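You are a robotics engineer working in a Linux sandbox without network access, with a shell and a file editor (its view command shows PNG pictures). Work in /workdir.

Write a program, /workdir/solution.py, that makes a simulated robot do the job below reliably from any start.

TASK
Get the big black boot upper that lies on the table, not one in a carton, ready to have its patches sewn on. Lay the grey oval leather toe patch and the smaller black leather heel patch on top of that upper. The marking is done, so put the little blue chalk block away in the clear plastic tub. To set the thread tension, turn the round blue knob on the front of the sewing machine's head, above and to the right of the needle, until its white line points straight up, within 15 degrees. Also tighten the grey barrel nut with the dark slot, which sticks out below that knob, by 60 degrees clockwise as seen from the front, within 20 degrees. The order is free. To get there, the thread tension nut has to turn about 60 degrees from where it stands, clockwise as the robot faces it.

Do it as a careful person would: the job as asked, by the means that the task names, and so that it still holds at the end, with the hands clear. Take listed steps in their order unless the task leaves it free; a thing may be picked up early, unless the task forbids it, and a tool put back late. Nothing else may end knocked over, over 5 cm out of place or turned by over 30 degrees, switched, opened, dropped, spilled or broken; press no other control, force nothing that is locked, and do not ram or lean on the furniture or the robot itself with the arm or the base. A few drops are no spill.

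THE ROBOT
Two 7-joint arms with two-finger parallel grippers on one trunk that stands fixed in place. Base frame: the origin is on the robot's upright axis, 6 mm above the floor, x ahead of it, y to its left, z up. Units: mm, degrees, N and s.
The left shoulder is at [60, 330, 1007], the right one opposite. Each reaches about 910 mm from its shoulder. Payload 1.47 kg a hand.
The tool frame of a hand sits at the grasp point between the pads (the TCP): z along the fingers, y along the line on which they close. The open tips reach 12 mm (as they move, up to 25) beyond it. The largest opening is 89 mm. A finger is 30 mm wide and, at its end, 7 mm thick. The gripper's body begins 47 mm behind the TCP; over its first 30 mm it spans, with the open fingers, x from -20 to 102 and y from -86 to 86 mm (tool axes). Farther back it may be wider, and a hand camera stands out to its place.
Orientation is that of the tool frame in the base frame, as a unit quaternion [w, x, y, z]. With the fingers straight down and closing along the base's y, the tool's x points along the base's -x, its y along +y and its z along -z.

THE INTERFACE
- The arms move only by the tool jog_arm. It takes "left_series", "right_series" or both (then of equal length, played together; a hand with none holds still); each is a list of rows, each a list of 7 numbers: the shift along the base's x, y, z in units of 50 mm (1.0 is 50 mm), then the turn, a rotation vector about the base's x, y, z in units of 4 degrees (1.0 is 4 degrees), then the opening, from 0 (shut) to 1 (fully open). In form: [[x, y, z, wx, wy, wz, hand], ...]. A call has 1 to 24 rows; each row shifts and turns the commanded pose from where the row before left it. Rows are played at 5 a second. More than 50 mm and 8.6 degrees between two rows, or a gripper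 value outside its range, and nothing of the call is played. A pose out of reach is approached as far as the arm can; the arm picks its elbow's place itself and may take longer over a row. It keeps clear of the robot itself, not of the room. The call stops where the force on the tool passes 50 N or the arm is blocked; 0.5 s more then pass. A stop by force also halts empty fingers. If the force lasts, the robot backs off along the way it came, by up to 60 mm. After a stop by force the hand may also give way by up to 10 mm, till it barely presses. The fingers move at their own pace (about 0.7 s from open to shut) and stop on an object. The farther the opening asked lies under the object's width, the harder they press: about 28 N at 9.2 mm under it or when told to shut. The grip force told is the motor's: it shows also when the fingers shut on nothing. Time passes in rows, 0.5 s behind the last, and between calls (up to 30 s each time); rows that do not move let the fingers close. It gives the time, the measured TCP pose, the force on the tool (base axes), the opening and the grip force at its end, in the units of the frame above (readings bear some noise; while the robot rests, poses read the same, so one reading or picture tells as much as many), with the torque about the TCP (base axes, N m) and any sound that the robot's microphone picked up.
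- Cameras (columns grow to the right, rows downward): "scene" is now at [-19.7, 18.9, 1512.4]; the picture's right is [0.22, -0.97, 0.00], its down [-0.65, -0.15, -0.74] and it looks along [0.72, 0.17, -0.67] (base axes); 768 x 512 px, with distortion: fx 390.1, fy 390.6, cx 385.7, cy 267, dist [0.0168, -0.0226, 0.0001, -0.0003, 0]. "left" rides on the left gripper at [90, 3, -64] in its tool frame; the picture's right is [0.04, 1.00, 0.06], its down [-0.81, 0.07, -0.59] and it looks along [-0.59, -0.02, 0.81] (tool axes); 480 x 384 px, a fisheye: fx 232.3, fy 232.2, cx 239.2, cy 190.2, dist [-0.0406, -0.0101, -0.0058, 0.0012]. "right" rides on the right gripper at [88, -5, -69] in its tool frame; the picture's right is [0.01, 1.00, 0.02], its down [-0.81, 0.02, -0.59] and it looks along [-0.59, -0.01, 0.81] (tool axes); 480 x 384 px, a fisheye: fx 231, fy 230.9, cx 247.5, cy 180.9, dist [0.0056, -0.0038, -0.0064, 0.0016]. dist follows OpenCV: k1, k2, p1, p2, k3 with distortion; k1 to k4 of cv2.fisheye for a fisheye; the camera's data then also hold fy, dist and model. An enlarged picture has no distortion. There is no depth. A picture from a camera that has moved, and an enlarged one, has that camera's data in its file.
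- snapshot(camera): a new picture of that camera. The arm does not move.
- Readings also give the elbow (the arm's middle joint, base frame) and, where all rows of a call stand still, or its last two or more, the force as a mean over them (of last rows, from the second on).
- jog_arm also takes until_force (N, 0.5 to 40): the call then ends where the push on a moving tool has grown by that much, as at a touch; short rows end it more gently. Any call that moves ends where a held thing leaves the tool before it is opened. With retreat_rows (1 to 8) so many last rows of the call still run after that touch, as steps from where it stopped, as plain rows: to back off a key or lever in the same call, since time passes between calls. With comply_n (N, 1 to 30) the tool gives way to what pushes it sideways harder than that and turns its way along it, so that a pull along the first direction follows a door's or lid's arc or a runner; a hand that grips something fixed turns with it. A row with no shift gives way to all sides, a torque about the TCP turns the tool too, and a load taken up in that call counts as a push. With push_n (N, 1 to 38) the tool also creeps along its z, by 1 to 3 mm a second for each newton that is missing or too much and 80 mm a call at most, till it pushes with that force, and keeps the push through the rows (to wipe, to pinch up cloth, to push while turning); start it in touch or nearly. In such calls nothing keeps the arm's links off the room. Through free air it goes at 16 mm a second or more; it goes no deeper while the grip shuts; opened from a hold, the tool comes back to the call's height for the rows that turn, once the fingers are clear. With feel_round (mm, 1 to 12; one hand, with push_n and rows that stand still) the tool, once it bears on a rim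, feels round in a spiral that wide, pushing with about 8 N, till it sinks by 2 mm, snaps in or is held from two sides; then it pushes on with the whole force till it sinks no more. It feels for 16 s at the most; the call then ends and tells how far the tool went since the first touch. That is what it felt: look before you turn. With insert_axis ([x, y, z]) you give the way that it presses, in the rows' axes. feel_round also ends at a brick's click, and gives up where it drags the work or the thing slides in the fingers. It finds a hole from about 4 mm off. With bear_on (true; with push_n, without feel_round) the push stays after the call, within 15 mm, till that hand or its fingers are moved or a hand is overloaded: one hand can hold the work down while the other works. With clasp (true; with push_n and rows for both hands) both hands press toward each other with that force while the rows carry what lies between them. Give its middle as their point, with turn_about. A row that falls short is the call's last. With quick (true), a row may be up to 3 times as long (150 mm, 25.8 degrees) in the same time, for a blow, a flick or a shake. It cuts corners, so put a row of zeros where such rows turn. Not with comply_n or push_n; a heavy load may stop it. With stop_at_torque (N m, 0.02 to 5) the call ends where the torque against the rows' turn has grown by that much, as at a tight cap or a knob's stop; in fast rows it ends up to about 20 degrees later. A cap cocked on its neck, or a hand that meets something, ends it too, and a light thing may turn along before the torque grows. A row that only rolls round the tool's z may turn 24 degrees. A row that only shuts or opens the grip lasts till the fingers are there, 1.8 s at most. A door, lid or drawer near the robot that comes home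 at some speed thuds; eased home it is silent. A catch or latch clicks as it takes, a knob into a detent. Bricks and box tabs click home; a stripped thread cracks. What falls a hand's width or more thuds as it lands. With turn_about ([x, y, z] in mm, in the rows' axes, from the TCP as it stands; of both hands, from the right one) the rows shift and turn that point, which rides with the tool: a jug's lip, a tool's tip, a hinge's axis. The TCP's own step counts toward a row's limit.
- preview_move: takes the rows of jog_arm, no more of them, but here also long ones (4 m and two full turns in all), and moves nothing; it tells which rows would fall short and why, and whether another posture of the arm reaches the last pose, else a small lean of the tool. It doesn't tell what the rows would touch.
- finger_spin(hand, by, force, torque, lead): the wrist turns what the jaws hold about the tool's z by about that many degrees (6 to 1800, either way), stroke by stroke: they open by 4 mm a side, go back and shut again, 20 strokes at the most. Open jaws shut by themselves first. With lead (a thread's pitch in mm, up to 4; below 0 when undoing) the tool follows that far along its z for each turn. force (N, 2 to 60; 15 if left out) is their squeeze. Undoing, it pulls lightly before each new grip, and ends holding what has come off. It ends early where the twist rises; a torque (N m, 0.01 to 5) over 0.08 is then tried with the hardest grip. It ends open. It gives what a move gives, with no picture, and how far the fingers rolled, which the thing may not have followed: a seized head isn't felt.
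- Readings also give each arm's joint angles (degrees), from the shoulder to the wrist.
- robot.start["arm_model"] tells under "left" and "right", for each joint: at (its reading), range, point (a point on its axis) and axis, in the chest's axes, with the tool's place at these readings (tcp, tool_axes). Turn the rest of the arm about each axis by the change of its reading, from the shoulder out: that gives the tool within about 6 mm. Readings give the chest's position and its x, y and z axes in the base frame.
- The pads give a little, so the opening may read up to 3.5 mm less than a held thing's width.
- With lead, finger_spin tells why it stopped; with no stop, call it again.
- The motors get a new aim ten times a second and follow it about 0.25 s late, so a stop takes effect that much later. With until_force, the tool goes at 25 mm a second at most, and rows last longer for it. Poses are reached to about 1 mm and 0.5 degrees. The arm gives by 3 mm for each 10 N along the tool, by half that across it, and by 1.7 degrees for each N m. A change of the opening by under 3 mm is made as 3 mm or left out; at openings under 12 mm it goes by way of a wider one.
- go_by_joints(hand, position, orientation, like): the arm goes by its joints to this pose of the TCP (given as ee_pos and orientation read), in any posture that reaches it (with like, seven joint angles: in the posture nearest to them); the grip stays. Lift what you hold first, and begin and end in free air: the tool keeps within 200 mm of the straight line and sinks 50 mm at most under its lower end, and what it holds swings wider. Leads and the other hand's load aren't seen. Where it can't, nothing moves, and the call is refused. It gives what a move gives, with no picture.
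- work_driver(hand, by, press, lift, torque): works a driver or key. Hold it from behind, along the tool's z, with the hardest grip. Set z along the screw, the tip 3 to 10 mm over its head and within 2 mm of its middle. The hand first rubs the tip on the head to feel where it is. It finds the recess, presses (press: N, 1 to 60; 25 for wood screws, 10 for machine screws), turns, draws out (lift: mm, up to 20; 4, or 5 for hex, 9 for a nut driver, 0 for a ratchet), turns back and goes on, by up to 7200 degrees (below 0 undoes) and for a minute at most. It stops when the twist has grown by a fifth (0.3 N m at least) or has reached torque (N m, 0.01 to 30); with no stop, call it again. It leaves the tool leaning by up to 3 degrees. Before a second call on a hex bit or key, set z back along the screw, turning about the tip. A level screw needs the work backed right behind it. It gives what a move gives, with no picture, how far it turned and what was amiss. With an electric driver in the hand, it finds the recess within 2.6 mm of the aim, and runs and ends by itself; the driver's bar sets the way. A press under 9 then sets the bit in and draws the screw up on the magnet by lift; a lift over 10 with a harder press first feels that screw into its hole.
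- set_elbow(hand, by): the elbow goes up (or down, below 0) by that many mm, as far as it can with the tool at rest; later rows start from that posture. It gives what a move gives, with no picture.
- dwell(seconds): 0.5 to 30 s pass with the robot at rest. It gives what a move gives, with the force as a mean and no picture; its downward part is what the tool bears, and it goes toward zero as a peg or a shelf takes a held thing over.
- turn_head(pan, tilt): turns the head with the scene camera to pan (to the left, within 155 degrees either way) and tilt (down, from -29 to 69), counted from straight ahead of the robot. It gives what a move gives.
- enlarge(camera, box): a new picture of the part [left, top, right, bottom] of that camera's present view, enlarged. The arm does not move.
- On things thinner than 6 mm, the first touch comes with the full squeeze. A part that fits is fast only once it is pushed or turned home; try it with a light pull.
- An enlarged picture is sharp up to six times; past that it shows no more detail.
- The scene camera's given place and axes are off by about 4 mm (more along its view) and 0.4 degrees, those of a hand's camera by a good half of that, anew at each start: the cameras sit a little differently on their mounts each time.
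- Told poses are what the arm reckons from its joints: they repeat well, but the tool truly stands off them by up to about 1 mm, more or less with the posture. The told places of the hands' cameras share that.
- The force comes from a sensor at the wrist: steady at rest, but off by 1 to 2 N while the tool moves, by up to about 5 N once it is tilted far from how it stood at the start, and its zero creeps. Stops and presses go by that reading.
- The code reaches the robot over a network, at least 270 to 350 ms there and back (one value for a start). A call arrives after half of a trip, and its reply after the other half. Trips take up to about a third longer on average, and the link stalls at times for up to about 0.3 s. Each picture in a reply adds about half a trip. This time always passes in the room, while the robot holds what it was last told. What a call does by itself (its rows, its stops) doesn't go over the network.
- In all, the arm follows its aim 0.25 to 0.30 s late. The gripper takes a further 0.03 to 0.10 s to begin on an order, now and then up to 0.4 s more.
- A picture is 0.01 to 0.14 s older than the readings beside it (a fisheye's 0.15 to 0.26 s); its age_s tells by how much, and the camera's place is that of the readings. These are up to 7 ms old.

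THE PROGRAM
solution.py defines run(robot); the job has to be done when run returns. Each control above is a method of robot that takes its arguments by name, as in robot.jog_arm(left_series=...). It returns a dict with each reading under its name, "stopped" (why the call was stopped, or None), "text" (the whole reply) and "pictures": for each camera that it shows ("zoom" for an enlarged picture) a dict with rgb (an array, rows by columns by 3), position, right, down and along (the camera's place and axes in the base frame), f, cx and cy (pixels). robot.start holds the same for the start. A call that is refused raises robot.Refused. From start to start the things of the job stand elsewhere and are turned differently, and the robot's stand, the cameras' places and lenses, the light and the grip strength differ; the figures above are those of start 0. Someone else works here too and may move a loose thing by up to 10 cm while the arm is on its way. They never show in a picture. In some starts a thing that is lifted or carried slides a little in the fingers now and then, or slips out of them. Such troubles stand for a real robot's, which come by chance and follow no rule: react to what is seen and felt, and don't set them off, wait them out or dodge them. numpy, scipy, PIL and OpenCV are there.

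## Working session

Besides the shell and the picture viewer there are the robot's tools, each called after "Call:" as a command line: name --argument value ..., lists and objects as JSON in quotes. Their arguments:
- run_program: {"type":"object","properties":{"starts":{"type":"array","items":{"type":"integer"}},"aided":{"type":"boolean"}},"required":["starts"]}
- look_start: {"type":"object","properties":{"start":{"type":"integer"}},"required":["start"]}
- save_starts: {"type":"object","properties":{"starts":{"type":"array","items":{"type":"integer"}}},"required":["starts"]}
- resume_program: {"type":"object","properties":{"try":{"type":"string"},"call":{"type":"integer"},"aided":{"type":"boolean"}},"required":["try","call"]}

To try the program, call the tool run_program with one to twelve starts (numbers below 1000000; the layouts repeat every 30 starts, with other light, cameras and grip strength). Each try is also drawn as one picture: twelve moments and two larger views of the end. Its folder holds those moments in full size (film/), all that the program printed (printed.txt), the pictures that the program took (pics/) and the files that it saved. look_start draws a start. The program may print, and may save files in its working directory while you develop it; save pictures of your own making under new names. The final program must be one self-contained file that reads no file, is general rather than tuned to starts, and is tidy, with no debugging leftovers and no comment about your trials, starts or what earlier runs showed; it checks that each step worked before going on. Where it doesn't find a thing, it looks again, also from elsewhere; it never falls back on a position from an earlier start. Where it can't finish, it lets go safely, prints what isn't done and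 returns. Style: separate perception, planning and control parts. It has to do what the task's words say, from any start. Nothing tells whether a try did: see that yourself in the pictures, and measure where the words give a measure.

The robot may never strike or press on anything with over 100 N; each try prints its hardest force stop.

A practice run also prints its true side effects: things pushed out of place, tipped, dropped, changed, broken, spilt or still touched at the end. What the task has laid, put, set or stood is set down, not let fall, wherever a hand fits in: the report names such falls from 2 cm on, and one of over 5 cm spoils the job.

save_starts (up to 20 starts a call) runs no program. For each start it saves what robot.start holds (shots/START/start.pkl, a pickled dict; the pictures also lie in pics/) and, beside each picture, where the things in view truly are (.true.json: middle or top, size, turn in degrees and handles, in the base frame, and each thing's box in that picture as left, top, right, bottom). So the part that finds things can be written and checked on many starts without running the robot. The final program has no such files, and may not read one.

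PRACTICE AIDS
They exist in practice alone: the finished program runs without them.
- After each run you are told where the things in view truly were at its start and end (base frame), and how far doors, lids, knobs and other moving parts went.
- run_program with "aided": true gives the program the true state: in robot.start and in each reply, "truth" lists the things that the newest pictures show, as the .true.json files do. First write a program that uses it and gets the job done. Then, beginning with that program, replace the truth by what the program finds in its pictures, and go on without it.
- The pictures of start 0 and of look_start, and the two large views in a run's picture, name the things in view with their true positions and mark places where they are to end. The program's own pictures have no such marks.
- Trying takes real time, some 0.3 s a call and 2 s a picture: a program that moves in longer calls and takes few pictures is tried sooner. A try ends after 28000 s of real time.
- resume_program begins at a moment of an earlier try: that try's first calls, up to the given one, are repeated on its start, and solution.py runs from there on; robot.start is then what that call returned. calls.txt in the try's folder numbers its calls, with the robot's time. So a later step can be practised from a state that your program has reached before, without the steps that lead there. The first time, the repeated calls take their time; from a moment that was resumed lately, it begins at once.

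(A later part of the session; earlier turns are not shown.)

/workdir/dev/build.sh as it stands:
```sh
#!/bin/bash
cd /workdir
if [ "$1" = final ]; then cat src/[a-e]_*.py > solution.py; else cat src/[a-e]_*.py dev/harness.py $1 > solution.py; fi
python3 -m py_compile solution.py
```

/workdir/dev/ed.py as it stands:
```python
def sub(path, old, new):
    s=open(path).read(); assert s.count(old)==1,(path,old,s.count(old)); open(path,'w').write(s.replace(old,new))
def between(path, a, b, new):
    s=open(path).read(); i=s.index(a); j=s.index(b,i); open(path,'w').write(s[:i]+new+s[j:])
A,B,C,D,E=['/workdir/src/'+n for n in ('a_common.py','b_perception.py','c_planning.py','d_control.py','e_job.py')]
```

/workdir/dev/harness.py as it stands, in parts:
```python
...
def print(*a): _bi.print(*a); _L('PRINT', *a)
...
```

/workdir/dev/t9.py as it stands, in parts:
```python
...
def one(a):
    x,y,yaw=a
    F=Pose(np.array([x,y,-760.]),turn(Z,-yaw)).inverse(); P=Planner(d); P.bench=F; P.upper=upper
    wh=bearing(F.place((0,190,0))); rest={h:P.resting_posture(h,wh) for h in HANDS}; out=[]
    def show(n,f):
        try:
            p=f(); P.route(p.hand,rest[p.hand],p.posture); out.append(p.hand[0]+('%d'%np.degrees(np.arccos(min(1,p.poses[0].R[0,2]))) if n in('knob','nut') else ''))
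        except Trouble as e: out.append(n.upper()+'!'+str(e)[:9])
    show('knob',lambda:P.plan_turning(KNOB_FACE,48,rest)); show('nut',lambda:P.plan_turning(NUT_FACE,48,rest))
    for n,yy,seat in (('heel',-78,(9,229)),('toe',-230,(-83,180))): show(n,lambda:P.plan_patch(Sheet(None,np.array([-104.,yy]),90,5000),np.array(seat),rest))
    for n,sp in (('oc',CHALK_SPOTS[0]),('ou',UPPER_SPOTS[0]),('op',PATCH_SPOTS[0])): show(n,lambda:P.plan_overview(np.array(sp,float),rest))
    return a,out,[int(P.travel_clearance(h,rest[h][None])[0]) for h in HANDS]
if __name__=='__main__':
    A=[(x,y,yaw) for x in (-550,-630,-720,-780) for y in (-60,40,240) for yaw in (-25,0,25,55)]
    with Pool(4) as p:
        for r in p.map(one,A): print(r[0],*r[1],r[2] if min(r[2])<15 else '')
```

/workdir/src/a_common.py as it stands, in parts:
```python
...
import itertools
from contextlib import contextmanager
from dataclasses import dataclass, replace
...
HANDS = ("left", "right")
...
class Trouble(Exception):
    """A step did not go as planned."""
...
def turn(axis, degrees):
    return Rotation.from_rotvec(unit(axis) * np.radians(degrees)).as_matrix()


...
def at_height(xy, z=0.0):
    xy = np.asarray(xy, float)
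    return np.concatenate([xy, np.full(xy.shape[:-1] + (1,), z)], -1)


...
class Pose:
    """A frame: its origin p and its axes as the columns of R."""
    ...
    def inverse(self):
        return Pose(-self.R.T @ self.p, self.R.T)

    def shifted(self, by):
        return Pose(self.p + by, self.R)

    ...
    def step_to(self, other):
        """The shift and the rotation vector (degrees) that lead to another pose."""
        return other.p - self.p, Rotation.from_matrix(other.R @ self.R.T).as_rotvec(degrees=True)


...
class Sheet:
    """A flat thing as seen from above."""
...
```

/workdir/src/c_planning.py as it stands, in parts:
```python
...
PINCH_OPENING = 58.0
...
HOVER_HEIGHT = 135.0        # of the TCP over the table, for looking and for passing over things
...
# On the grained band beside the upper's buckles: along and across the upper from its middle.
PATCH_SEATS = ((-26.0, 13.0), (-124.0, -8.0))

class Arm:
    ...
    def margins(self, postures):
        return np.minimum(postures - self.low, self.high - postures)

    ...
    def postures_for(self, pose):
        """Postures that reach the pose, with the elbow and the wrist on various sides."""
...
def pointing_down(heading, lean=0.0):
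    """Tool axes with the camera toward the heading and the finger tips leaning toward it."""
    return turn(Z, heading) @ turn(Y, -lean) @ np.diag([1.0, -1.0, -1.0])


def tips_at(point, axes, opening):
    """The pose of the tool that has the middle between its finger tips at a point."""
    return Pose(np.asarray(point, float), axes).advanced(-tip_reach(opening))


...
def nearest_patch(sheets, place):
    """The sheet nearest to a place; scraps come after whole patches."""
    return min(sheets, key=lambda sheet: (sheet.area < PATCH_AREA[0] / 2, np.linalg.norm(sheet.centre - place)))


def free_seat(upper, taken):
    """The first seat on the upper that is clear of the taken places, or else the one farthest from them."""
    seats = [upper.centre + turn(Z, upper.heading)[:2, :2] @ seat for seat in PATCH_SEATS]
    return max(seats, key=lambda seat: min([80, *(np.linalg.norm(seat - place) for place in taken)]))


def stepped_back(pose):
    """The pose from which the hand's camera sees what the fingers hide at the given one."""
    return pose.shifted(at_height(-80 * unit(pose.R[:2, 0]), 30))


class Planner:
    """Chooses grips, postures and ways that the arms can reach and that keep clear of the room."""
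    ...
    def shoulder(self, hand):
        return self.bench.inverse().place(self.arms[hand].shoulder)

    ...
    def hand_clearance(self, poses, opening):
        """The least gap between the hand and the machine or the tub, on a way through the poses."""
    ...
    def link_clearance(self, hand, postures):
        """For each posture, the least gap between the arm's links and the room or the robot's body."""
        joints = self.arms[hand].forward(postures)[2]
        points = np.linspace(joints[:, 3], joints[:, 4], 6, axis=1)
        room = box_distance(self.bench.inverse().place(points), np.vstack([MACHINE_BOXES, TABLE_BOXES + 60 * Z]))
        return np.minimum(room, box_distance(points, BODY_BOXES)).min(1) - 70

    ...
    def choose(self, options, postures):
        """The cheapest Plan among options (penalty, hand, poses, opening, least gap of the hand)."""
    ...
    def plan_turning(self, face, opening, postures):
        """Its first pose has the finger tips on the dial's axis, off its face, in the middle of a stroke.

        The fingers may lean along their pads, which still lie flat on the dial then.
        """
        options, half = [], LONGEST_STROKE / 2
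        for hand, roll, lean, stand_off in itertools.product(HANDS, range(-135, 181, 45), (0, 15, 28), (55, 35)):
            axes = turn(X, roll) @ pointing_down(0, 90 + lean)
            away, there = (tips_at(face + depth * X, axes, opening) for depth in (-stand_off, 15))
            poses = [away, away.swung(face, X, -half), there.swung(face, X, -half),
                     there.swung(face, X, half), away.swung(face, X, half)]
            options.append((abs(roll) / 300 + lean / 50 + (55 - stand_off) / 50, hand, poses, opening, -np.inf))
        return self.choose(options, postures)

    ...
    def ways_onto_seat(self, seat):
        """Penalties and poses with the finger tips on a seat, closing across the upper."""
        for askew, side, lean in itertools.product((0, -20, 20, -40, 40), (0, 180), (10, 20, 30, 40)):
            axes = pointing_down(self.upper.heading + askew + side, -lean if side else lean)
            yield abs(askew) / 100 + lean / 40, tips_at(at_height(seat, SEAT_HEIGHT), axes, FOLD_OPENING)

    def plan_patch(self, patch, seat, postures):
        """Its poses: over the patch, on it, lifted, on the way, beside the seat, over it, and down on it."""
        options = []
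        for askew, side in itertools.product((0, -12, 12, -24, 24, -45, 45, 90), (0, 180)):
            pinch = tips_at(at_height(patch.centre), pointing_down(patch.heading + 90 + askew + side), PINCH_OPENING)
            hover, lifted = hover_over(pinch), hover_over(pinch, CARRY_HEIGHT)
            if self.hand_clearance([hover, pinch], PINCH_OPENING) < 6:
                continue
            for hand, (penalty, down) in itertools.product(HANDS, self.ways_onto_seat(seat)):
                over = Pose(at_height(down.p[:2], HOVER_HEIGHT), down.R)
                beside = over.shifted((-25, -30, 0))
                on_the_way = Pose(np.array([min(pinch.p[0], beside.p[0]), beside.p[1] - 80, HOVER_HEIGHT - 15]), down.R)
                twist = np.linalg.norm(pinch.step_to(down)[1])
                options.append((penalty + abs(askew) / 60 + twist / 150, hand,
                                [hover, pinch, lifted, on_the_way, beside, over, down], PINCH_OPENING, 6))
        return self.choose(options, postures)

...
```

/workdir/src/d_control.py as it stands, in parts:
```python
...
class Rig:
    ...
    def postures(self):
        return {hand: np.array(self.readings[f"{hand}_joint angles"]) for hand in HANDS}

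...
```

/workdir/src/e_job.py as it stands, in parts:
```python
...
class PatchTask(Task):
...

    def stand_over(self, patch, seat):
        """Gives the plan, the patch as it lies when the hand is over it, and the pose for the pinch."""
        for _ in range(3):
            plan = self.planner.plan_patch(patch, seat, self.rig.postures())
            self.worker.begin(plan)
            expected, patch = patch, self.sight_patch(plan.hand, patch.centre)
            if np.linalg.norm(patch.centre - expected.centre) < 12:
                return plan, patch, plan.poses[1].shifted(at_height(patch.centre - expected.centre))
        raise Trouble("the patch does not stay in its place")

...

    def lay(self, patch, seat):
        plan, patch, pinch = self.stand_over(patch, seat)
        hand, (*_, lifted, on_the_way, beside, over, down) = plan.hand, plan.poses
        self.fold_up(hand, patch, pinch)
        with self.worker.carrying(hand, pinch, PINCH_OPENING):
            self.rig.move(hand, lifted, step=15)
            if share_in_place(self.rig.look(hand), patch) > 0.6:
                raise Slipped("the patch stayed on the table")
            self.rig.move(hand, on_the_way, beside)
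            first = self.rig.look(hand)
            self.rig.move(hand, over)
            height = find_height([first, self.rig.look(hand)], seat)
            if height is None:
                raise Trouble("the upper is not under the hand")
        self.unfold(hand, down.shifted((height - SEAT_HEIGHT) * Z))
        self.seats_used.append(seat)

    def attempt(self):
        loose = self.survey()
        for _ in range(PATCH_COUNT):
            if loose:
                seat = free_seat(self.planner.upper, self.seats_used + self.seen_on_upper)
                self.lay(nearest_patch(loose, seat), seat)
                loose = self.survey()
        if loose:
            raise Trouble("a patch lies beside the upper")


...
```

```bash
cd /workdir && cat > dev/t10.py <<'E'
import sys; sys.path.insert(0,'dev')
from t9 import *
def why(P,hand,pose):
    arm=P.arms[hand]; q=arm.postures_for(P.bench@pose)
    if not len(q): return '-'
    m=arm.margins(q); ok=m.min(1)>0
    if not ok.any(): return 'j%d'%(m[m.min(1).argmax()].argmin()+1)
    return '%d'%P.link_clearance(hand,q[ok]).max()
for (x,y,yaw),yy,seat in [((-720,40,55),-78,(9,229)),((-630,40,55),-78,(9,229)),((-780,40,0),-78,(9,229)),((-780,40,25),-230,(-83,180)),((-550,-60,25),-78,(9,229)),((-720,240,25),-230,(-83,180))]:
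    F=Pose(np.array([x,y,-760.]),turn(Z,-yaw)).inverse(); P=Planner(d); P.bench=F; P.upper=upper
    print((x,y,yaw),yy)
    for h in HANDS:
        print(' ',h,P.shoulder(h),'pinch',[why(P,h,f(tips_at((-104,yy,0),pointing_down(hd),58))) for hd in (180,0) for f in (lambda p:p,hover_over)],
          'seat',[why(P,h,Pose(at_height(dn.p[:2],135),dn.R))+'/'+why(P,h,Pose(np.array([-104,dn.p[1]-110,120]),dn.R))+'/%d'%P.hand_clearance([Pose(at_height(dn.p[:2],135),dn.R).shifted((-25,-30,0))],58) for _,dn in list(P.ways_onto_seat(np.array(seat)))[:8]])
E
python3 dev/t10.py | tr -d "'"
```

```text
(-720, 40, 55) -78
  left [-415.  180.  247.] pinch [115, 110, 114, 110] seat [39/127/-8, 75/82/7, 108/160/-1, 116/j4/-7, 39/127/-8, 75/82/15, 109/160/38, 113/j4/42]
  right [-956. -199.  247.] pinch [-, -, -, -] seat [-/-/-8, -/-/7, -/-/-1, -/-/-7, -/-/-8, -/-/15, -/-/38, -/-/42]
(-630, 40, 55) -78
  left [-325.  180.  247.] pinch [98, 104, 98, 104] seat [43/54/-8, 74/102/7, 63/105/-1, j4/j4/-7, 44/54/-8, 74/102/15, 63/105/38, 38/j5/42]
  right [-866. -199.  247.] pinch [-, -, -, -] seat [-/-/-8, -/-/7, -/94/-1, -/130/-7, -/-/-8, -/-/15, -/93/38, -/130/42]
(-780, 40, 0) -78
  left [-720.  370.  247.] pinch [-, -, -, -] seat [44/139/-8, 75/170/7, 108/183/-1, 138/197/-7, 44/139/-8, 75/170/15, 109/183/38, 138/197/42]
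  right [-720. -290.  247.] pinch [105, 111, 115, 120] seat [-/135/-8, -/168/7, -/187/-1, -/182/-7, -/131/-8, -/168/15, -/187/38, -/182/42]
(-780, 40, 25) -230
  left [-586.  314.  247.] pinch [-, -, -, -] seat [121/135/15, 155/162/29, 175/173/49, 183/183/72, 121/136/83, 155/162/102, 175/173/109, 183/183/111]
  right [-865. -285.  247.] pinch [-, -, -, -] seat [-/-/15, -/-/29, -/-/49, -/176/72, -/-/83, -/-/102, -/-/109, -/176/111]
(-550, -60, 25) -78
  left [-356.  214.  247.] pinch [105, 107, 105, 106] seat [44/31/-8, 75/115/7, 23/175/-1, j4/j4/-7, 44/31/-8, 75/115/15, 24/175/38, j4/j4/42]
  right [-635. -385.  247.] pinch [97, 101, 97, 101] seat [-/109/-8, -/131/7, -/155/-1, -/169/-7, -/109/-8, -/131/15, -/155/38, -/169/42]
(-720, 240, 25) -230
  left [-526.  514.  247.] pinch [-, -, -, -] seat [114/127/15, 137/144/29, 158/157/49, 180/185/72, 114/127/83, 137/144/102, 159/157/109, 181/185/111]
  right [-805.  -85.  247.] pinch [105, -, 107, -] seat [-/140/15, 158/178/29, 182/195/49, 188/179/72, -/140/83, 152/172/102, 182/195/109, 188/179/111]
```

```bash
cd /workdir && python3 - <<'EE'
import sys; sys.path.insert(0,'dev')
from ed import *
sub(C,"PATCH_SEATS = ((-26.0, 13.0), (-124.0, -8.0))","PATCH_SEATS = ((-26.0, 13.0), (-60.0, 2.0), (-124.0, -8.0), (-140.0, -10.0))")
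between(C,'def free_seat(','def stepped_back','''def seats_in_order(upper, taken):
    """The seats on the upper; those that are clear of the taken places come first."""
    seats = [upper.centre + turn(Z, upper.heading)[:2, :2] @ seat for seat in PATCH_SEATS]
    return sorted(seats, key=lambda seat: -min([78, *(np.linalg.norm(seat - place) for place in taken)]))


''')
sub(C,'''    def plan_patch(self, patch, seat, postures):
''','''    def plan_patch(self, patch, seats, postures):
        """The first of the seats to which a hand can bring the patch, and the plan for that."""
        for seat in seats:
            with suppress(Trouble):
                return seat, self.plan_transfer(patch, seat, postures)
        raise Trouble("no arm can bring it to the upper safely")

    def plan_transfer(self, patch, seat, postures):
''')
sub(A,"from contextlib import contextmanager","from contextlib import contextmanager, suppress")
sub(E,'''    def stand_over(self, patch, seat):
        """Gives the plan, the patch as it lies when the hand is over it, and the pose for the pinch."""
        for _ in range(3):
            plan = self.planner.plan_patch(patch, seat, self.rig.postures())
''','''    def stand_over(self, patch):
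        """Gives the seat, the plan, the patch as it lies when the hand is over it, and the pose for the pinch."""
        seats = seats_in_order(self.planner.upper, self.seats_used + self.seen_on_upper)
        for _ in range(3):
            seat, plan = self.planner.plan_patch(patch, seats, self.rig.postures())
''')
sub(E,"return plan, patch, plan.poses[1]","return seat, plan, patch, plan.poses[1]")
sub(E,'''    def lay(self, patch, seat):
        plan, patch, pinch = self.stand_over(patch, seat)''','''    def lay(self, patch):
        seat, plan, patch, pinch = self.stand_over(patch)''')
sub(E,'''                seat = free_seat(self.planner.upper, self.seats_used + self.seen_on_upper)
                self.lay(nearest_patch(loose, seat), seat)
''','''                self.lay(nearest_patch(loose, self.planner.upper.centre))
''')
sub('dev/t2.py',"P.plan_patch(","P.plan_transfer(")
sub('dev/t9.py',"""    for n,yy,seat in (('heel',-78,(9,229)),('toe',-230,(-83,180))): show(n,lambda:P.plan_patch(Sheet(None,np.array([-104.,yy]),90,5000),np.array(seat),rest))
""","""    taken=[]
    def pp(yy,hd):
        seat,plan=P.plan_patch(Sheet(None,np.array([-104.,yy]),hd,5000),seats_in_order(replace(upper,centre=np.array([38.,221]),heading=17),taken),rest); taken.append(seat); out.append('%.0f'%seat[0]); return plan
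    for n,yy,hd in (('heel',-78,90),('toe',-230,-84)): show(n,lambda:pp(yy,hd))
""")
sub('dev/t9.py',"""    A=[(x,y,yaw) for x in (-550,-630,-720,-780) for y in (-60,40,240) for yaw in (-25,0,25,55)]
    with Pool(4) as p:
        for r in p.map(one,A): print(r[0],*r[1],r[2] if min(r[2])<15 else '')""","""    A=[(x,y,yaw) for x in (-760,-720,-590) for y in (10,125) for yaw in (-6,6)]+[(x,y,yaw) for x in (-770,-720,-680,-630) for y in (-20,30,80) for yaw in (42,54)]+[(x,y,0) for x in (-640,-520) for y in (180,300)]
    with Pool(2) as p:
        for r in p.map(one,A,1): print(*r[0],':',*r[1],r[2] if min(r[2])<15 else '',end='| ')""")
EE
OMP_NUM_THREADS=1 python3 dev/t9.py; dev/build.sh
```

```text
-760 10 -6 : r0 l0 9 r -78 r l l l | -760 10 6 : l0 l0 9 l -78 r l l l | -760 125 -6 : r0 r0 9 r -78 r l l r | -760 125 6 : r0 r0 9 r -78 r l l r | -720 10 -6 : r0 l0 9 r -78 r l l l | -720 10 6 : l0 r0 9 l -78 r l l l | -720 125 -6 : r0 r0 9 r -78 r l l r | -720 125 6 : r0 r0 9 r -78 r l l r | -590 10 -6 : l0 l0 9 r -78 r l l l | -590 10 6 : r0 r0 9 r -78 l l l l | -590 125 -6 : l0 l0 9 r -78 r l r l | -590 125 6 : l0 l0 9 l -78 r l r l | -770 -20 42 : l0 l0 9 l -78 l l l r | -770 -20 54 : l14 l28 9 l -78 l l l r | -770 30 42 : l0 l0 9 l -78 l l l l | -770 30 54 : l0 l28 9 l -78 l l l r | -770 80 42 : l0 l0 9 l -78 l l l l | -770 80 54 : l0 l0 9 l -78 l l l l | -720 -20 42 : l0 l28 9 l -78 l l l r | -720 -20 54 : l28 l28 -20 l -93 l l l r | -720 30 42 : l0 l0 9 l -78 l l l r | -720 30 54 : l0 l28 -20 l -93 l l l r | -720 80 42 : l0 l0 9 l -78 l l l l | -720 80 54 : l0 l14 9 l -78 l l l r | -680 -20 42 : r0 r0 -20 l -93 l l l r | -680 -20 54 : l28 l28 -78 l -78 l l l r | -680 30 42 : r0 r0 9 l -78 l l l r | -680 30 54 : l0 l28 -20 l -93 l l l r | -680 80 42 : l0 r0 9 l -78 l l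 l l | -680 80 54 : l0 l28 -20 l -93 l l l r | -630 -20 42 : r0 r0 -20 l -93 r l l r | -630 -20 54 : r0 r0 HEEL!no arm ca TOE!no arm ca l l r | -630 30 42 : r0 r0 -20 l -93 l l l l | -630 30 54 : r0 r0 HEEL!no arm ca -78 l l l r | -630 80 42 : r0 r0 9 l -78 l l l l | -630 80 54 : r0 r0 HEEL!no arm ca -20 l l l r | -640 180 0 : l0 l0 9 r -78 r l r l | -640 300 0 : r0 l0 9 r -78 r l r r | -520 180 0 : l0 l0 9 l -78 r l r l | -520 300 0 : l0 l0 9 r -78 r r r r | 
```

```bash
cd /workdir && python3 - <<'EE'
import sys; sys.path.insert(0,'dev')
from ed import *
between(C,'                on_the_way = Pose(np.array([min(pinch','        return self.choose(options, postures)','''                on_the_way = np.array([min(pinch.p[0], beside.p[0]), beside.p[1] - 80, HOVER_HEIGHT - 15])
                penalty += abs(askew) / 60 + np.linalg.norm(pinch.step_to(down)[1]) / 150
                crowded = np.linalg.norm((on_the_way - self.shoulder(hand))[:2]) < 450
                poses = [hover, pinch, lifted, Pose(on_the_way, pinch.R if crowded else down.R), beside, over, down]
                options.append((penalty, hand, poses, PINCH_OPENING, 6))
''')
sub('dev/t9.py',"    with Pool(2)","    A=[a for a in A if a[2]>50 and a[0]>-730]\n    with Pool(2)")
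EE
OMP_NUM_THREADS=1 python3 dev/t9.py; dev/build.sh
```

```text
-720 -20 54 : l28 l28 9 l -78 l l l r | -720 30 54 : l0 l28 9 l -78 l l l r | -720 80 54 : l0 l14 9 l -78 l l l r | -680 -20 54 : l28 l28 9 l -78 l l l r | -680 30 54 : l0 l28 9 l -78 l l l r | -680 80 54 : l0 l28 9 l -78 l l l r | -630 -20 54 : r0 r0 HEEL!no arm ca TOE!no arm ca l l r | -630 30 54 : r0 r0 HEEL!no arm ca TOE!no arm ca l l r | -630 80 54 : r0 r0 -20 l -20 l l l r | 
```

Call:
run_program --starts '[2,5,15,7]' --aided true

```text
start 2: the program ran to its end; ended at 345 s after 180 calls; force stops 0; side effects: none; picture: runs/019_start2/film.png
truly, at the start (base frame, mm): grey toe patch middle [605.0, 260.0, 769.0], its own corners [[617.0, 207.0, 769.0], [659.0, 259.0, 769.0], [586.0, 304.0, 769.0], [558.0, 269.0, 769.0]], 100% lying open; boot upper at the machine middle [373.0, 654.0, 786.0], its own corners [[173.0, 526.0, 713.0], [351.0, 348.0, 727.0], [592.0, 792.0, 772.0], [358.0, 847.0, 769.0]], 93% lying open; black heel patch middle [497.0, 364.0, 769.0], its own corners [[508.0, 313.0, 769.0], [549.0, 355.0, 769.0], [481.0, 410.0, 769.0], [451.0, 379.0, 769.0]], 100% lying open; blue chalk holder middle [273.0, 926.0, 782.0], turned 21.0 degrees; clear tub middle [136.0, 904.0, 807.0], turned -6.0 degrees; blue pre-tension knob middle [505.0, 484.0, 1136.0], turned to -70.0 degrees (shut -90.0, open 90.0); thread tension nut middle [473.0, 518.0, 1064.0], turned to 0.0 degrees (shut -90.0, open 90.0); needle lamp key middle [492.0, 533.0, 1038.0], slid to -0.0 (shut 0.0, open 2.0); large stitch key middle [479.0, 546.0, 1021.0], slid to -0.0 (shut 0.0, open 2.0); counter reset key middle [668.0, 335.0, 1128.0], slid to -0.0 (shut 0.0, open 2.0); back-tack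 key middle [694.0, 310.0, 1128.0], slid to -0.0 (shut 0.0, open 2.0); power switch middle [720.0, 281.0, 1130.0], turned to 12.0 degrees (shut -12.0, open 12.0); needle bar middle [471.0, 591.0, 1015.0], slid to -0.0 (shut 0.0, open 28.0)
truly, at the end (base frame, mm): grey toe patch middle [320.0, 560.0, 799.0], its own corners [[338.0, 510.0, 792.0], [373.0, 566.0, 800.0], [296.0, 602.0, 806.0], [273.0, 565.0, 794.0]], 100% lying open; boot upper at the machine middle [370.0, 653.0, 784.0], its own corners [[167.0, 527.0, 713.0], [347.0, 351.0, 719.0], [590.0, 790.0, 769.0], [357.0, 847.0, 769.0]], 92% lying open; black heel patch middle [362.0, 646.0, 811.0], its own corners [[367.0, 595.0, 801.0], [410.0, 635.0, 795.0], [350.0, 692.0, 822.0], [318.0, 663.0, 823.0]], 100% lying open; blue chalk holder middle [139.0, 900.0, 786.0], turned 82.0 degrees; clear tub middle [136.0, 904.0, 807.0], turned -6.0 degrees; blue pre-tension knob middle [505.0, 484.0, 1136.0], turned to -0.6 degrees (shut -90.0, open 90.0); thread tension nut middle [473.0, 518.0, 1064.0], turned to 59.3 degrees (shut -90.0, open 90.0)
truly, parts that move: blue pre-tension knob turns from -90 (shut) to 90 (open) degrees: -70 at the start, -70 to -0.6 on the way, -0.6 at the end; thread tension nut turns from -90 (shut) to 90 (open) degrees: 0 at the start, 0 to 59.3 on the way, 59.3 at the end; needle lamp key slides from 0 (shut) to 2 (open) mm: -0 at the start, -0 to -0 on the way, -0 at the end; large stitch key slides from 0 (shut) to 2 (open) mm: -0 at the start, -0 to -0 on the way, -0 at the end; counter reset key slides from 0 (shut) to 2 (open) mm: -0 at the start, -0 to -0 on the way, -0 at the end; back-tack key slides from 0 (shut) to 2 (open) mm: -0 at the start, -0 to -0 on the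 way, -0 at the end; power switch turns from -12 (shut) to 12 (open) degrees: 12 at the start, 12 to 12 on the way, 12 at the end; needle bar slides from 0 (shut) to 28 (open) mm: -0 at the start, -0 to -0 on the way, -0 at the end

start 5: the program ran to its end; ended at 355 s after 185 calls; force stops 0; side effects: none; picture: runs/019_start5/film.png
truly, at the start (base frame, mm): grey toe patch middle [535.0, -300.0, 767.0], its own corners [[502.0, -343.0, 767.0], [568.0, -343.0, 767.0], [558.0, -258.0, 767.0], [513.0, -258.0, 767.0]], 100% lying open; boot upper at the machine middle [695.0, 129.0, 784.0], its own corners [[470.0, 203.0, 712.0], [444.0, -47.0, 725.0], [941.0, 45.0, 771.0], [836.0, 261.0, 767.0]], 93% lying open; black heel patch middle [549.0, -151.0, 767.0], its own corners [[515.0, -191.0, 767.0], [574.0, -197.0, 767.0], [574.0, -110.0, 767.0], [531.0, -106.0, 767.0]], 100% lying open; blue chalk holder middle [612.0, 402.0, 780.0], turned -37.0 degrees; clear tub middle [688.0, 483.0, 803.0], turned 117.0 degrees; blue pre-tension knob middle [647.0, -81.0, 1134.0], turned to -70.0 degrees (shut -90.0, open 90.0); thread tension nut middle [653.0, -35.0, 1063.0], turned to 0.0 degrees (shut -90.0, open 90.0); counter reset key middle [633.0, -302.0, 1126.0], slid to -0.0 (shut 0.0, open 2.0); back-tack key middle [630.0, -338.0, 1126.0], slid to -0.0 (shut 0.0, open 2.0); large stitch key middle [679.0, -22.0, 1019.0], slid to -0.0 (shut 0.0, open 2.0); power switch middle [624.0, -376.0, 1129.0], turned to 12.0 degrees (shut -12.0, open 12.0)
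truly, at the end (base frame, mm): grey toe patch middle [585.0, 116.0, 796.0], its own corners [[569.0, 65.0, 791.0], [631.0, 87.0, 801.0], [592.0, 163.0, 800.0], [551.0, 148.0, 789.0]], 100% lying open; boot upper at the machine middle [694.0, 130.0, 783.0], its own corners [[467.0, 207.0, 713.0], [444.0, -43.0, 718.0], [939.0, 44.0, 768.0], [836.0, 261.0, 767.0]], 93% lying open; black heel patch middle [683.0, 142.0, 812.0], its own corners [[658.0, 98.0, 800.0], [717.0, 105.0, 801.0], [700.0, 186.0, 822.0], [657.0, 183.0, 816.0]], 100% lying open; blue chalk holder middle [687.0, 484.0, 784.0], turned 11.0 degrees; clear tub middle [688.0, 483.0, 803.0], turned 117.0 degrees; blue pre-tension knob middle [647.0, -81.0, 1134.0], turned to -0.8 degrees (shut -90.0, open 90.0); thread tension nut middle [653.0, -35.0, 1063.0], turned to 59.4 degrees (shut -90.0, open 90.0)
truly, parts that move: blue pre-tension knob turns from -90 (shut) to 90 (open) degrees: -70 at the start, -70 to -0.8 on the way, -0.8 at the end; thread tension nut turns from -90 (shut) to 90 (open) degrees: 0 at the start, 0 to 59.4 on the way, 59.4 at the end; counter reset key slides from 0 (shut) to 2 (open) mm: -0 at the start, -0 to -0 on the way, -0 at the end; back-tack key slides from 0 (shut) to 2 (open) mm: -0 at the start, -0 to -0 on the way, -0 at the end; large stitch key slides from 0 (shut) to 2 (open) mm: -0 at the start, -0 to -0 on the way, -0 at the end; power switch turns from -12 (shut) to 12 (open) degrees: 12 at the start, 12 to 12 on the way, 12 at the end; half-stitch key slides from 0 (shut) to 2 (open) mm: -0 at the start, -0 to -0 on the way, -0 at the end; presser bar slides from 0 (shut) to 12 (open) mm: -0 at the start, -0 to -0 on the way, -0 at the end

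start 15: the program ran to its end; ended at 346 s after 184 calls; force stops 0; side effects: none; picture: runs/019_start15/film.png
truly, at the start (base frame, mm): grey toe patch middle [567.0, 312.0, 751.0], its own corners [[584.0, 260.0, 751.0], [621.0, 316.0, 751.0], [543.0, 354.0, 751.0], [519.0, 316.0, 751.0]], 100% lying open; boot upper at the machine middle [294.0, 679.0, 768.0], its own corners [[109.0, 530.0, 696.0], [305.0, 373.0, 709.0], [498.0, 839.0, 755.0], [259.0, 870.0, 751.0]], 93% lying open; black heel patch middle [449.0, 404.0, 751.0], its own corners [[464.0, 354.0, 751.0], [501.0, 401.0, 751.0], [428.0, 448.0, 751.0], [401.0, 414.0, 751.0]], 100% lying open; blue chalk holder middle [57.0, 736.0, 764.0], turned 152.0 degrees; clear tub middle [163.0, 1066.0, 788.0], turned -75.0 degrees; blue pre-tension knob middle [444.0, 525.0, 1118.0], turned to -70.0 degrees (shut -90.0, open 90.0); thread tension nut middle [408.0, 554.0, 1047.0], turned to 0.0 degrees (shut -90.0, open 90.0)
truly, at the end (base frame, mm): grey toe patch middle [264.0, 559.0, 777.0], its own corners [[305.0, 594.0, 783.0], [308.0, 528.0, 774.0], [222.0, 536.0, 771.0], [220.0, 580.0, 779.0]], 100% lying open; boot upper at the machine middle [290.0, 678.0, 766.0], its own corners [[100.0, 532.0, 694.0], [297.0, 375.0, 699.0], [496.0, 835.0, 751.0], [258.0, 869.0, 751.0]], 92% lying open; black heel patch middle [271.0, 666.0, 795.0], its own corners [[278.0, 614.0, 785.0], [321.0, 655.0, 784.0], [258.0, 711.0, 805.0], [226.0, 682.0, 801.0]], 100% lying open; blue chalk holder middle [166.0, 1082.0, 768.0], turned 89.0 degrees; clear tub middle [163.0, 1067.0, 788.0], turned -75.0 degrees; blue pre-tension knob middle [444.0, 525.0, 1118.0], turned to -0.4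 degrees (shut -90.0, open 90.0); thread tension nut middle [408.0, 554.0, 1047.0], turned to 59.8 degrees (shut -90.0, open 90.0)
truly, parts that move: blue pre-tension knob turns from -90 (shut) to 90 (open) degrees: -70 at the start, -70 to -0.4 on the way, -0.4 at the end; thread tension nut turns from -90 (shut) to 90 (open) degrees: 0 at the start, 0 to 59.8 on the way, 59.8 at the end; half-stitch key slides from 0 (shut) to 2 (open) mm: -0 at the start, -0 to -0 on the way, -0 at the end; needle lamp key slides from 0 (shut) to 2 (open) mm: -0 at the start, -0 to -0 on the way, -0 at the end; large stitch key slides from 0 (shut) to 2 (open) mm: -0 at the start, -0 to -0 on the way, -0 at the end; thread take-up slides from 0 (shut) to 45 (open) mm: -0 at the start, -0 to -0 on the way, -0 at the end; power switch turns from -12 (shut) to 12 (open) degrees: 12 at the start, 12 to 12 on the way, 12 at the end; back-tack key slides from 0 (shut) to 2 (open) mm: -0 at the start, -0 to -0 on the way, -0 at the end

start 7: the program ran to its end; ended at 321 s after 181 calls; force stops 0; side effects: none; picture: runs/019_start7/film.png
truly, at the start (base frame, mm): grey toe patch middle [538.0, -267.0, 759.0], its own corners [[506.0, -311.0, 759.0], [573.0, -308.0, 759.0], [558.0, -224.0, 759.0], [513.0, -226.0, 759.0]], 100% lying open; boot upper at the machine middle [676.0, 169.0, 776.0], its own corners [[447.0, 232.0, 704.0], [434.0, -19.0, 717.0], [925.0, 97.0, 763.0], [810.0, 308.0, 759.0]], 93% lying open; black heel patch middle [544.0, -117.0, 759.0], its own corners [[512.0, -160.0, 759.0], [572.0, -162.0, 759.0], [567.0, -75.0, 759.0], [523.0, -73.0, 759.0]], 100% lying open; blue chalk holder middle [595.0, 480.0, 773.0], turned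 40.0 degrees; clear tub middle [864.0, 508.0, 797.0], turned -173.0 degrees; blue pre-tension knob middle [638.0, -43.0, 1126.0], turned to -70.0 degrees (shut -90.0, open 90.0); thread tension nut middle [642.0, 3.0, 1055.0], turned to 0.0 degrees (shut -90.0, open 90.0); thread take-up middle [658.0, 42.0, 1170.0], slid to -0.0 (shut 0.0, open 45.0); counter reset key middle [635.0, -264.0, 1118.0], slid to -0.0 (shut 0.0, open 2.0); back-tack key middle [634.0, -300.0, 1118.0], slid to -0.0 (shut 0.0, open 2.0); power switch middle [630.0, -339.0, 1121.0], turned to 12.0 degrees (shut -12.0, open 12.0); large stitch key middle [667.0, 18.0, 1011.0], slid to -0.0 (shut 0.0, open 2.0); stitch length dial middle [648.0, -297.0, 1018.0], turned to 0.0 degrees (shut -60.0, open 60.0); presser bar middle [701.0, 71.0, 984.0], slid to -0.0 (shut 0.0, open 12.0)
truly, at the end (base frame, mm): grey toe patch middle [577.0, 133.0, 788.0], its own corners [[565.0, 80.0, 784.0], [625.0, 108.0, 790.0], [578.0, 181.0, 794.0], [539.0, 162.0, 785.0]], 100% lying open; boot upper at the machine middle [674.0, 171.0, 774.0], its own corners [[444.0, 237.0, 704.0], [434.0, -14.0, 709.0], [923.0, 98.0, 759.0], [809.0, 309.0, 759.0]], 92% lying open; black heel patch middle [667.0, 180.0, 804.0], its own corners [[630.0, 144.0, 794.0], [688.0, 135.0, 787.0], [697.0, 217.0, 813.0], [654.0, 225.0, 814.0]], 100% lying open; blue chalk holder middle [882.0, 508.0, 776.0], turned 9.0 degrees; clear tub middle [866.0, 508.0, 797.0], turned -173.0 degrees; blue pre-tension knob middle [638.0, -43.0, 1126.0], turned to -0.3 degrees (shut -90.0, open 90.0); thread tension nut middle [642.0, 3.0, 1055.0], turned to 59.3 degrees (shut -90.0, open 90.0)
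truly, parts that move: blue pre-tension knob turns from -90 (shut) to 90 (open) degrees: -70 at the start, -70 to -0.3 on the way, -0.3 at the end; thread tension nut turns from -90 (shut) to 90 (open) degrees: 0 at the start, 0 to 59.3 on the way, 59.3 at the end; thread take-up slides from 0 (shut) to 45 (open) mm: -0 at the start, -0 to -0 on the way, -0 at the end; counter reset key slides from 0 (shut) to 2 (open) mm: -0 at the start, -0 to -0 on the way, -0 at the end; back-tack key slides from 0 (shut) to 2 (open) mm: -0 at the start, -0 to -0 on the way, -0 at the end; power switch turns from -12 (shut) to 12 (open) degrees: 12 at the start, 12 to 12 on the way, 12 at the end; large stitch key slides from 0 (shut) to 2 (open) mm: -0 at the start, -0 to -0 on the way, -0 at the end; stitch length dial turns from -60 (shut) to 60 (open) degrees: 0 at the start, 0 to 0 on the way, 0 at the end
```

```bash
cd /workdir && ls && wc -l src/* && cat dev/build.sh && cat src/a_common.py
```

```text
__pycache__
dev
pics
runs
shots
solution.py
src
src_v2
start0
summ.py
  222 src/a_common.py
  393 src/b_perception.py
  406 src/c_planning.py
  116 src/d_control.py
  398 src/e_job.py
 1535 total
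#!/bin/bash
cd /workdir
if [ "$1" = final ]; then cat src/[a-e]_*.py > solution.py; else cat src/[a-e]_*.py dev/harness.py $1 > solution.py; fi
python3 -m py_compile solution.py
"""Get a boot upper ready for sewing.

The robot sets the blue knob, tightens the tension nut, lays the two leather
patches on the upper and puts the chalk into the tub.

Units are mm, degrees and N. Nearly everything is reckoned in the *bench frame*,
which is found anew in every run: its origin lies on the table top under the
root of the blue knob, x points into the machine's front, y to the left, z up.

Parts: geometry and shapes, perception (pictures in, places out), planning
(places in, poses and postures out), control (talks to the robot), the job.
"""
import itertools
from contextlib import contextmanager, suppress
from dataclasses import dataclass, replace

import cv2
import numpy as np
from scipy import ndimage, optimize
from scipy.spatial.transform import Rotation

# =============================================================================
# Geometry and shapes
# =============================================================================

X, Y, Z = np.eye(3)
HANDS = ("left", "right")
CUBE_CORNERS = np.array(list(itertools.product((-1.0, 1.0), repeat=3)))

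# The sewing machine and its table, in the bench frame.
LANDMARKS = {
    "warning label": ("yellow", (20, -123, 351)),
    "knob": ("blue", (-13, 0, 368)),
    "speed dial": ("blue", (7, -284, 176)),
    "bed sticker": ("blue", (-19, -166, 0)),
    "power switch": ("red", (-11, -296, 363)),
}
KNOB_FACE = np.array([-19.0, 0.0, 368.0])
KNOB_DEPTH, KNOB_RADIUS = 12.0, 16.0
NUT_FACE = np.array([-25.0, 46.5, 296.5])
SLOT_LENGTH, SLOT_WIDTH = 6.0, 1.2
MACHINE_BOXES = np.array([
    [(-10, 70, 255), (180, 185, 470)],      # head
    [(12, -400, 245), (140, 70, 520)],      # arm, keys and handwheel
    [(-15, -320, 335), (30, -190, 470)],    # control panel
    [(-3, -320, 0), (140, -130, 335)],      # pillar with its dials
    [(-56, -315, 60), (0, -135, 95)],       # reverse lever
    [(20, 35, 0), (100, 125, 200)],         # post
    [(20, 85, 175), (100, 145, 260)],       # needle and roller foot
    [(-10, -1200, 0), (400, -380, 130)],    # bobbin tray and winder
    [(190, -1200, 0), (500, -340, 1000)],   # thread stand
], float)
CONTROL_BOXES = np.array([
    [(-20, -17, 351), (15, 17, 385)],       # knob
    [(-27, 28, 278), (15, 65, 315)],        # nut
], float)
TABLE_BOXES = np.array([
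    [(-160, -1200, -700), (362, 630, 0)],
    [(-800, -1200, -700), (-160, -275, 0)],
], float)

# The robot's shoulder bar and its neck with the head, in the base frame.
BODY_BOXES = np.array([
    [(-150, -420, 0), (140, 420, 800)],
    [(-200, -90, 800), (0, 90, 1600)],
], float)

# Nominal sizes of the loose things; the pictures give the actual scale.
CHALK_STANDING = np.array([29.0, 17.5, 29.0])
CHALK_LYING = np.array([29.0, 29.0, 17.5])
CHALK_EDGE_RADIUS = 3.0
TUB_RIM_RADIUS, TUB_FOOT_RADIUS, TUB_HEIGHT = 46.5, 36.5, 77.0
SEAT_HEIGHT = 40.0
PATCH_AREA = (4000.0, 7800.0)

FULL_OPENING = 89.0
FINGER_WIDTH = 30.0


class Trouble(Exception):
    """A step did not go as planned."""


class Slipped(Trouble):
    """What the hand carried has left the fingers."""


def unit(vector):
    vector = np.asarray(vector, float)
    return vector / np.linalg.norm(vector, axis=-1, keepdims=True)


def turn(axis, degrees):
    return Rotation.from_rotvec(unit(axis) * np.radians(degrees)).as_matrix()


def wrapped(degrees, period=360.0):
    return (degrees + period / 2) % period - period / 2


def bearing(vector):
    return float(np.degrees(np.arctan2(vector[1], vector[0])))


def compass(count):
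    """Evenly spread unit vectors in the plane."""
    angles = np.arange(count) * 2 * np.pi / count
    return np.stack([np.cos(angles), np.sin(angles)], -1)


def at_height(xy, z=0.0):
    xy = np.asarray(xy, float)
    return np.concatenate([xy, np.full(xy.shape[:-1] + (1,), z)], -1)


@dataclass(frozen=True)
class Pose:
    """A frame: its origin p and its axes as the columns of R."""
    p: np.ndarray
    R: np.ndarray

    def __matmul__(self, other):
        return Pose(self.place(other.p), self.R @ other.R)

    def place(self, points):
        return np.asarray(points, float) @ self.R.T + self.p

    def inverse(self):
        return Pose(-self.R.T @ self.p, self.R.T)

    def shifted(self, by):
        return Pose(self.p + by, self.R)

    def advanced(self, distance):
        return self.shifted(distance * self.R[:, 2])

    def rolled(self, degrees):
        return Pose(self.p, self.R @ turn(Z, degrees))

    def swung(self, pivot, axis, degrees):
        rotation = turn(axis, degrees)
        return Pose(pivot + rotation @ (self.p - pivot), rotation @ self.R)

    def step_to(self, other):
        """The shift and the rotation vector (degrees) that lead to another pose."""
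        return other.p - self.p, Rotation.from_matrix(other.R @ self.R.T).as_rotvec(degrees=True)


def tip_reach(opening):
    """How far the finger tips stand out beyond the TCP."""
    return float(np.interp(opening, (0, 18, 30, 45, 65, 89), (24.5, 25.0, 24.8, 23.5, 19.8, 12.0)))


def hand_spheres(opening):
    """Spheres (x, y, z, radius) in the tool frame that fill the hand and its camera."""
    half, tip = opening / 2, tip_reach(opening)
    knuckle = (np.interp(opening, (18, 45, 89), (48, 46, 38)), np.interp(opening, (18, 45, 89), (72, 77, 83)))
    finger = [(x, half + 3.5, tip - back, 3.5) for x in (-12, 0, 12) for back in np.arange(3.5, 42, 7)]
    finger += [(x, half + 10, tip - back, 4.5) for x in (-5, 5) for back in range(13, 48, 8)]
    finger += [(x, half + 9, tip - back, 6) for x in (-9, 9) for back in (48, 58, 68)]
    finger += [(x, half + out, tip - back, 6.5) for x in (-3, 3)
               for out, back in np.vstack([np.linspace((12, 46), (27, 60), 4), np.linspace((32, 63), knuckle, 4)])]
    finger += [(x, y, -59, 12) for x in (-16, 0, 16) for y in (8, 24, 40)]
    finger += [(0, 22, -82, 32), (0, 18, -120, 34)]
    middle = [(0, 0, z, 42) for z in (-150, -190, -230)] + [(91, 0, -80, 23), (60, 0, -103, 10)]
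    return np.vstack([finger, np.multiply(finger, (1, -1, 1, 1)), middle])


def box_distance(points, boxes):
    """The distance of each point from the nearest box; negative inside of one."""
    points = np.asarray(points)[..., None, :]
    outside = np.maximum(boxes[:, 0] - points, points - boxes[:, 1])
    return (np.linalg.norm(np.maximum(outside, 0), axis=-1) + np.minimum(outside.max(-1), 0)).min(-1)


@dataclass(frozen=True)
class Dial:
    """The knob or the nut: the middle of its face and its mark's angle, clockwise from straight up."""
    face: np.ndarray
    angle: float
    period: float       # the mark looks the same after this turn


@dataclass(frozen=True)
class Sheet:
    """A flat thing as seen from above."""
    outline: np.ndarray
    centre: np.ndarray
    heading: float      # of its long axis
    area: float


@dataclass(frozen=True)
class Chalk:
    pose: Pose
    size: np.ndarray

    def corner_centres(self):
        """The centres of the spheres that round its corners."""
        return self.pose.place(CUBE_CORNERS * (self.size / 2 - CHALK_EDGE_RADIUS))


@dataclass(frozen=True)
class Tub:
    centre: np.ndarray
    scale: float

    @property
    def height(self):
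        return TUB_HEIGHT * self.scale

    def holds(self, chalk):
        return np.linalg.norm(chalk.pose.p[:2] - self.centre) < TUB_FOOT_RADIUS * self.scale

    def wall_distance(self, points):
        section = np.stack([np.linalg.norm(points[..., :2] - self.centre, axis=-1), points[..., 2]], -1)
        foot = np.array([TUB_FOOT_RADIUS, 0]) * self.scale - (1.5, 0)
        wall = np.array([TUB_RIM_RADIUS - TUB_FOOT_RADIUS, TUB_HEIGHT]) * self.scale
        share = np.clip((section - foot) @ wall / (wall @ wall), 0, 1)
        return np.linalg.norm(section - foot - share[..., None] * wall, axis=-1) - 1.0
```

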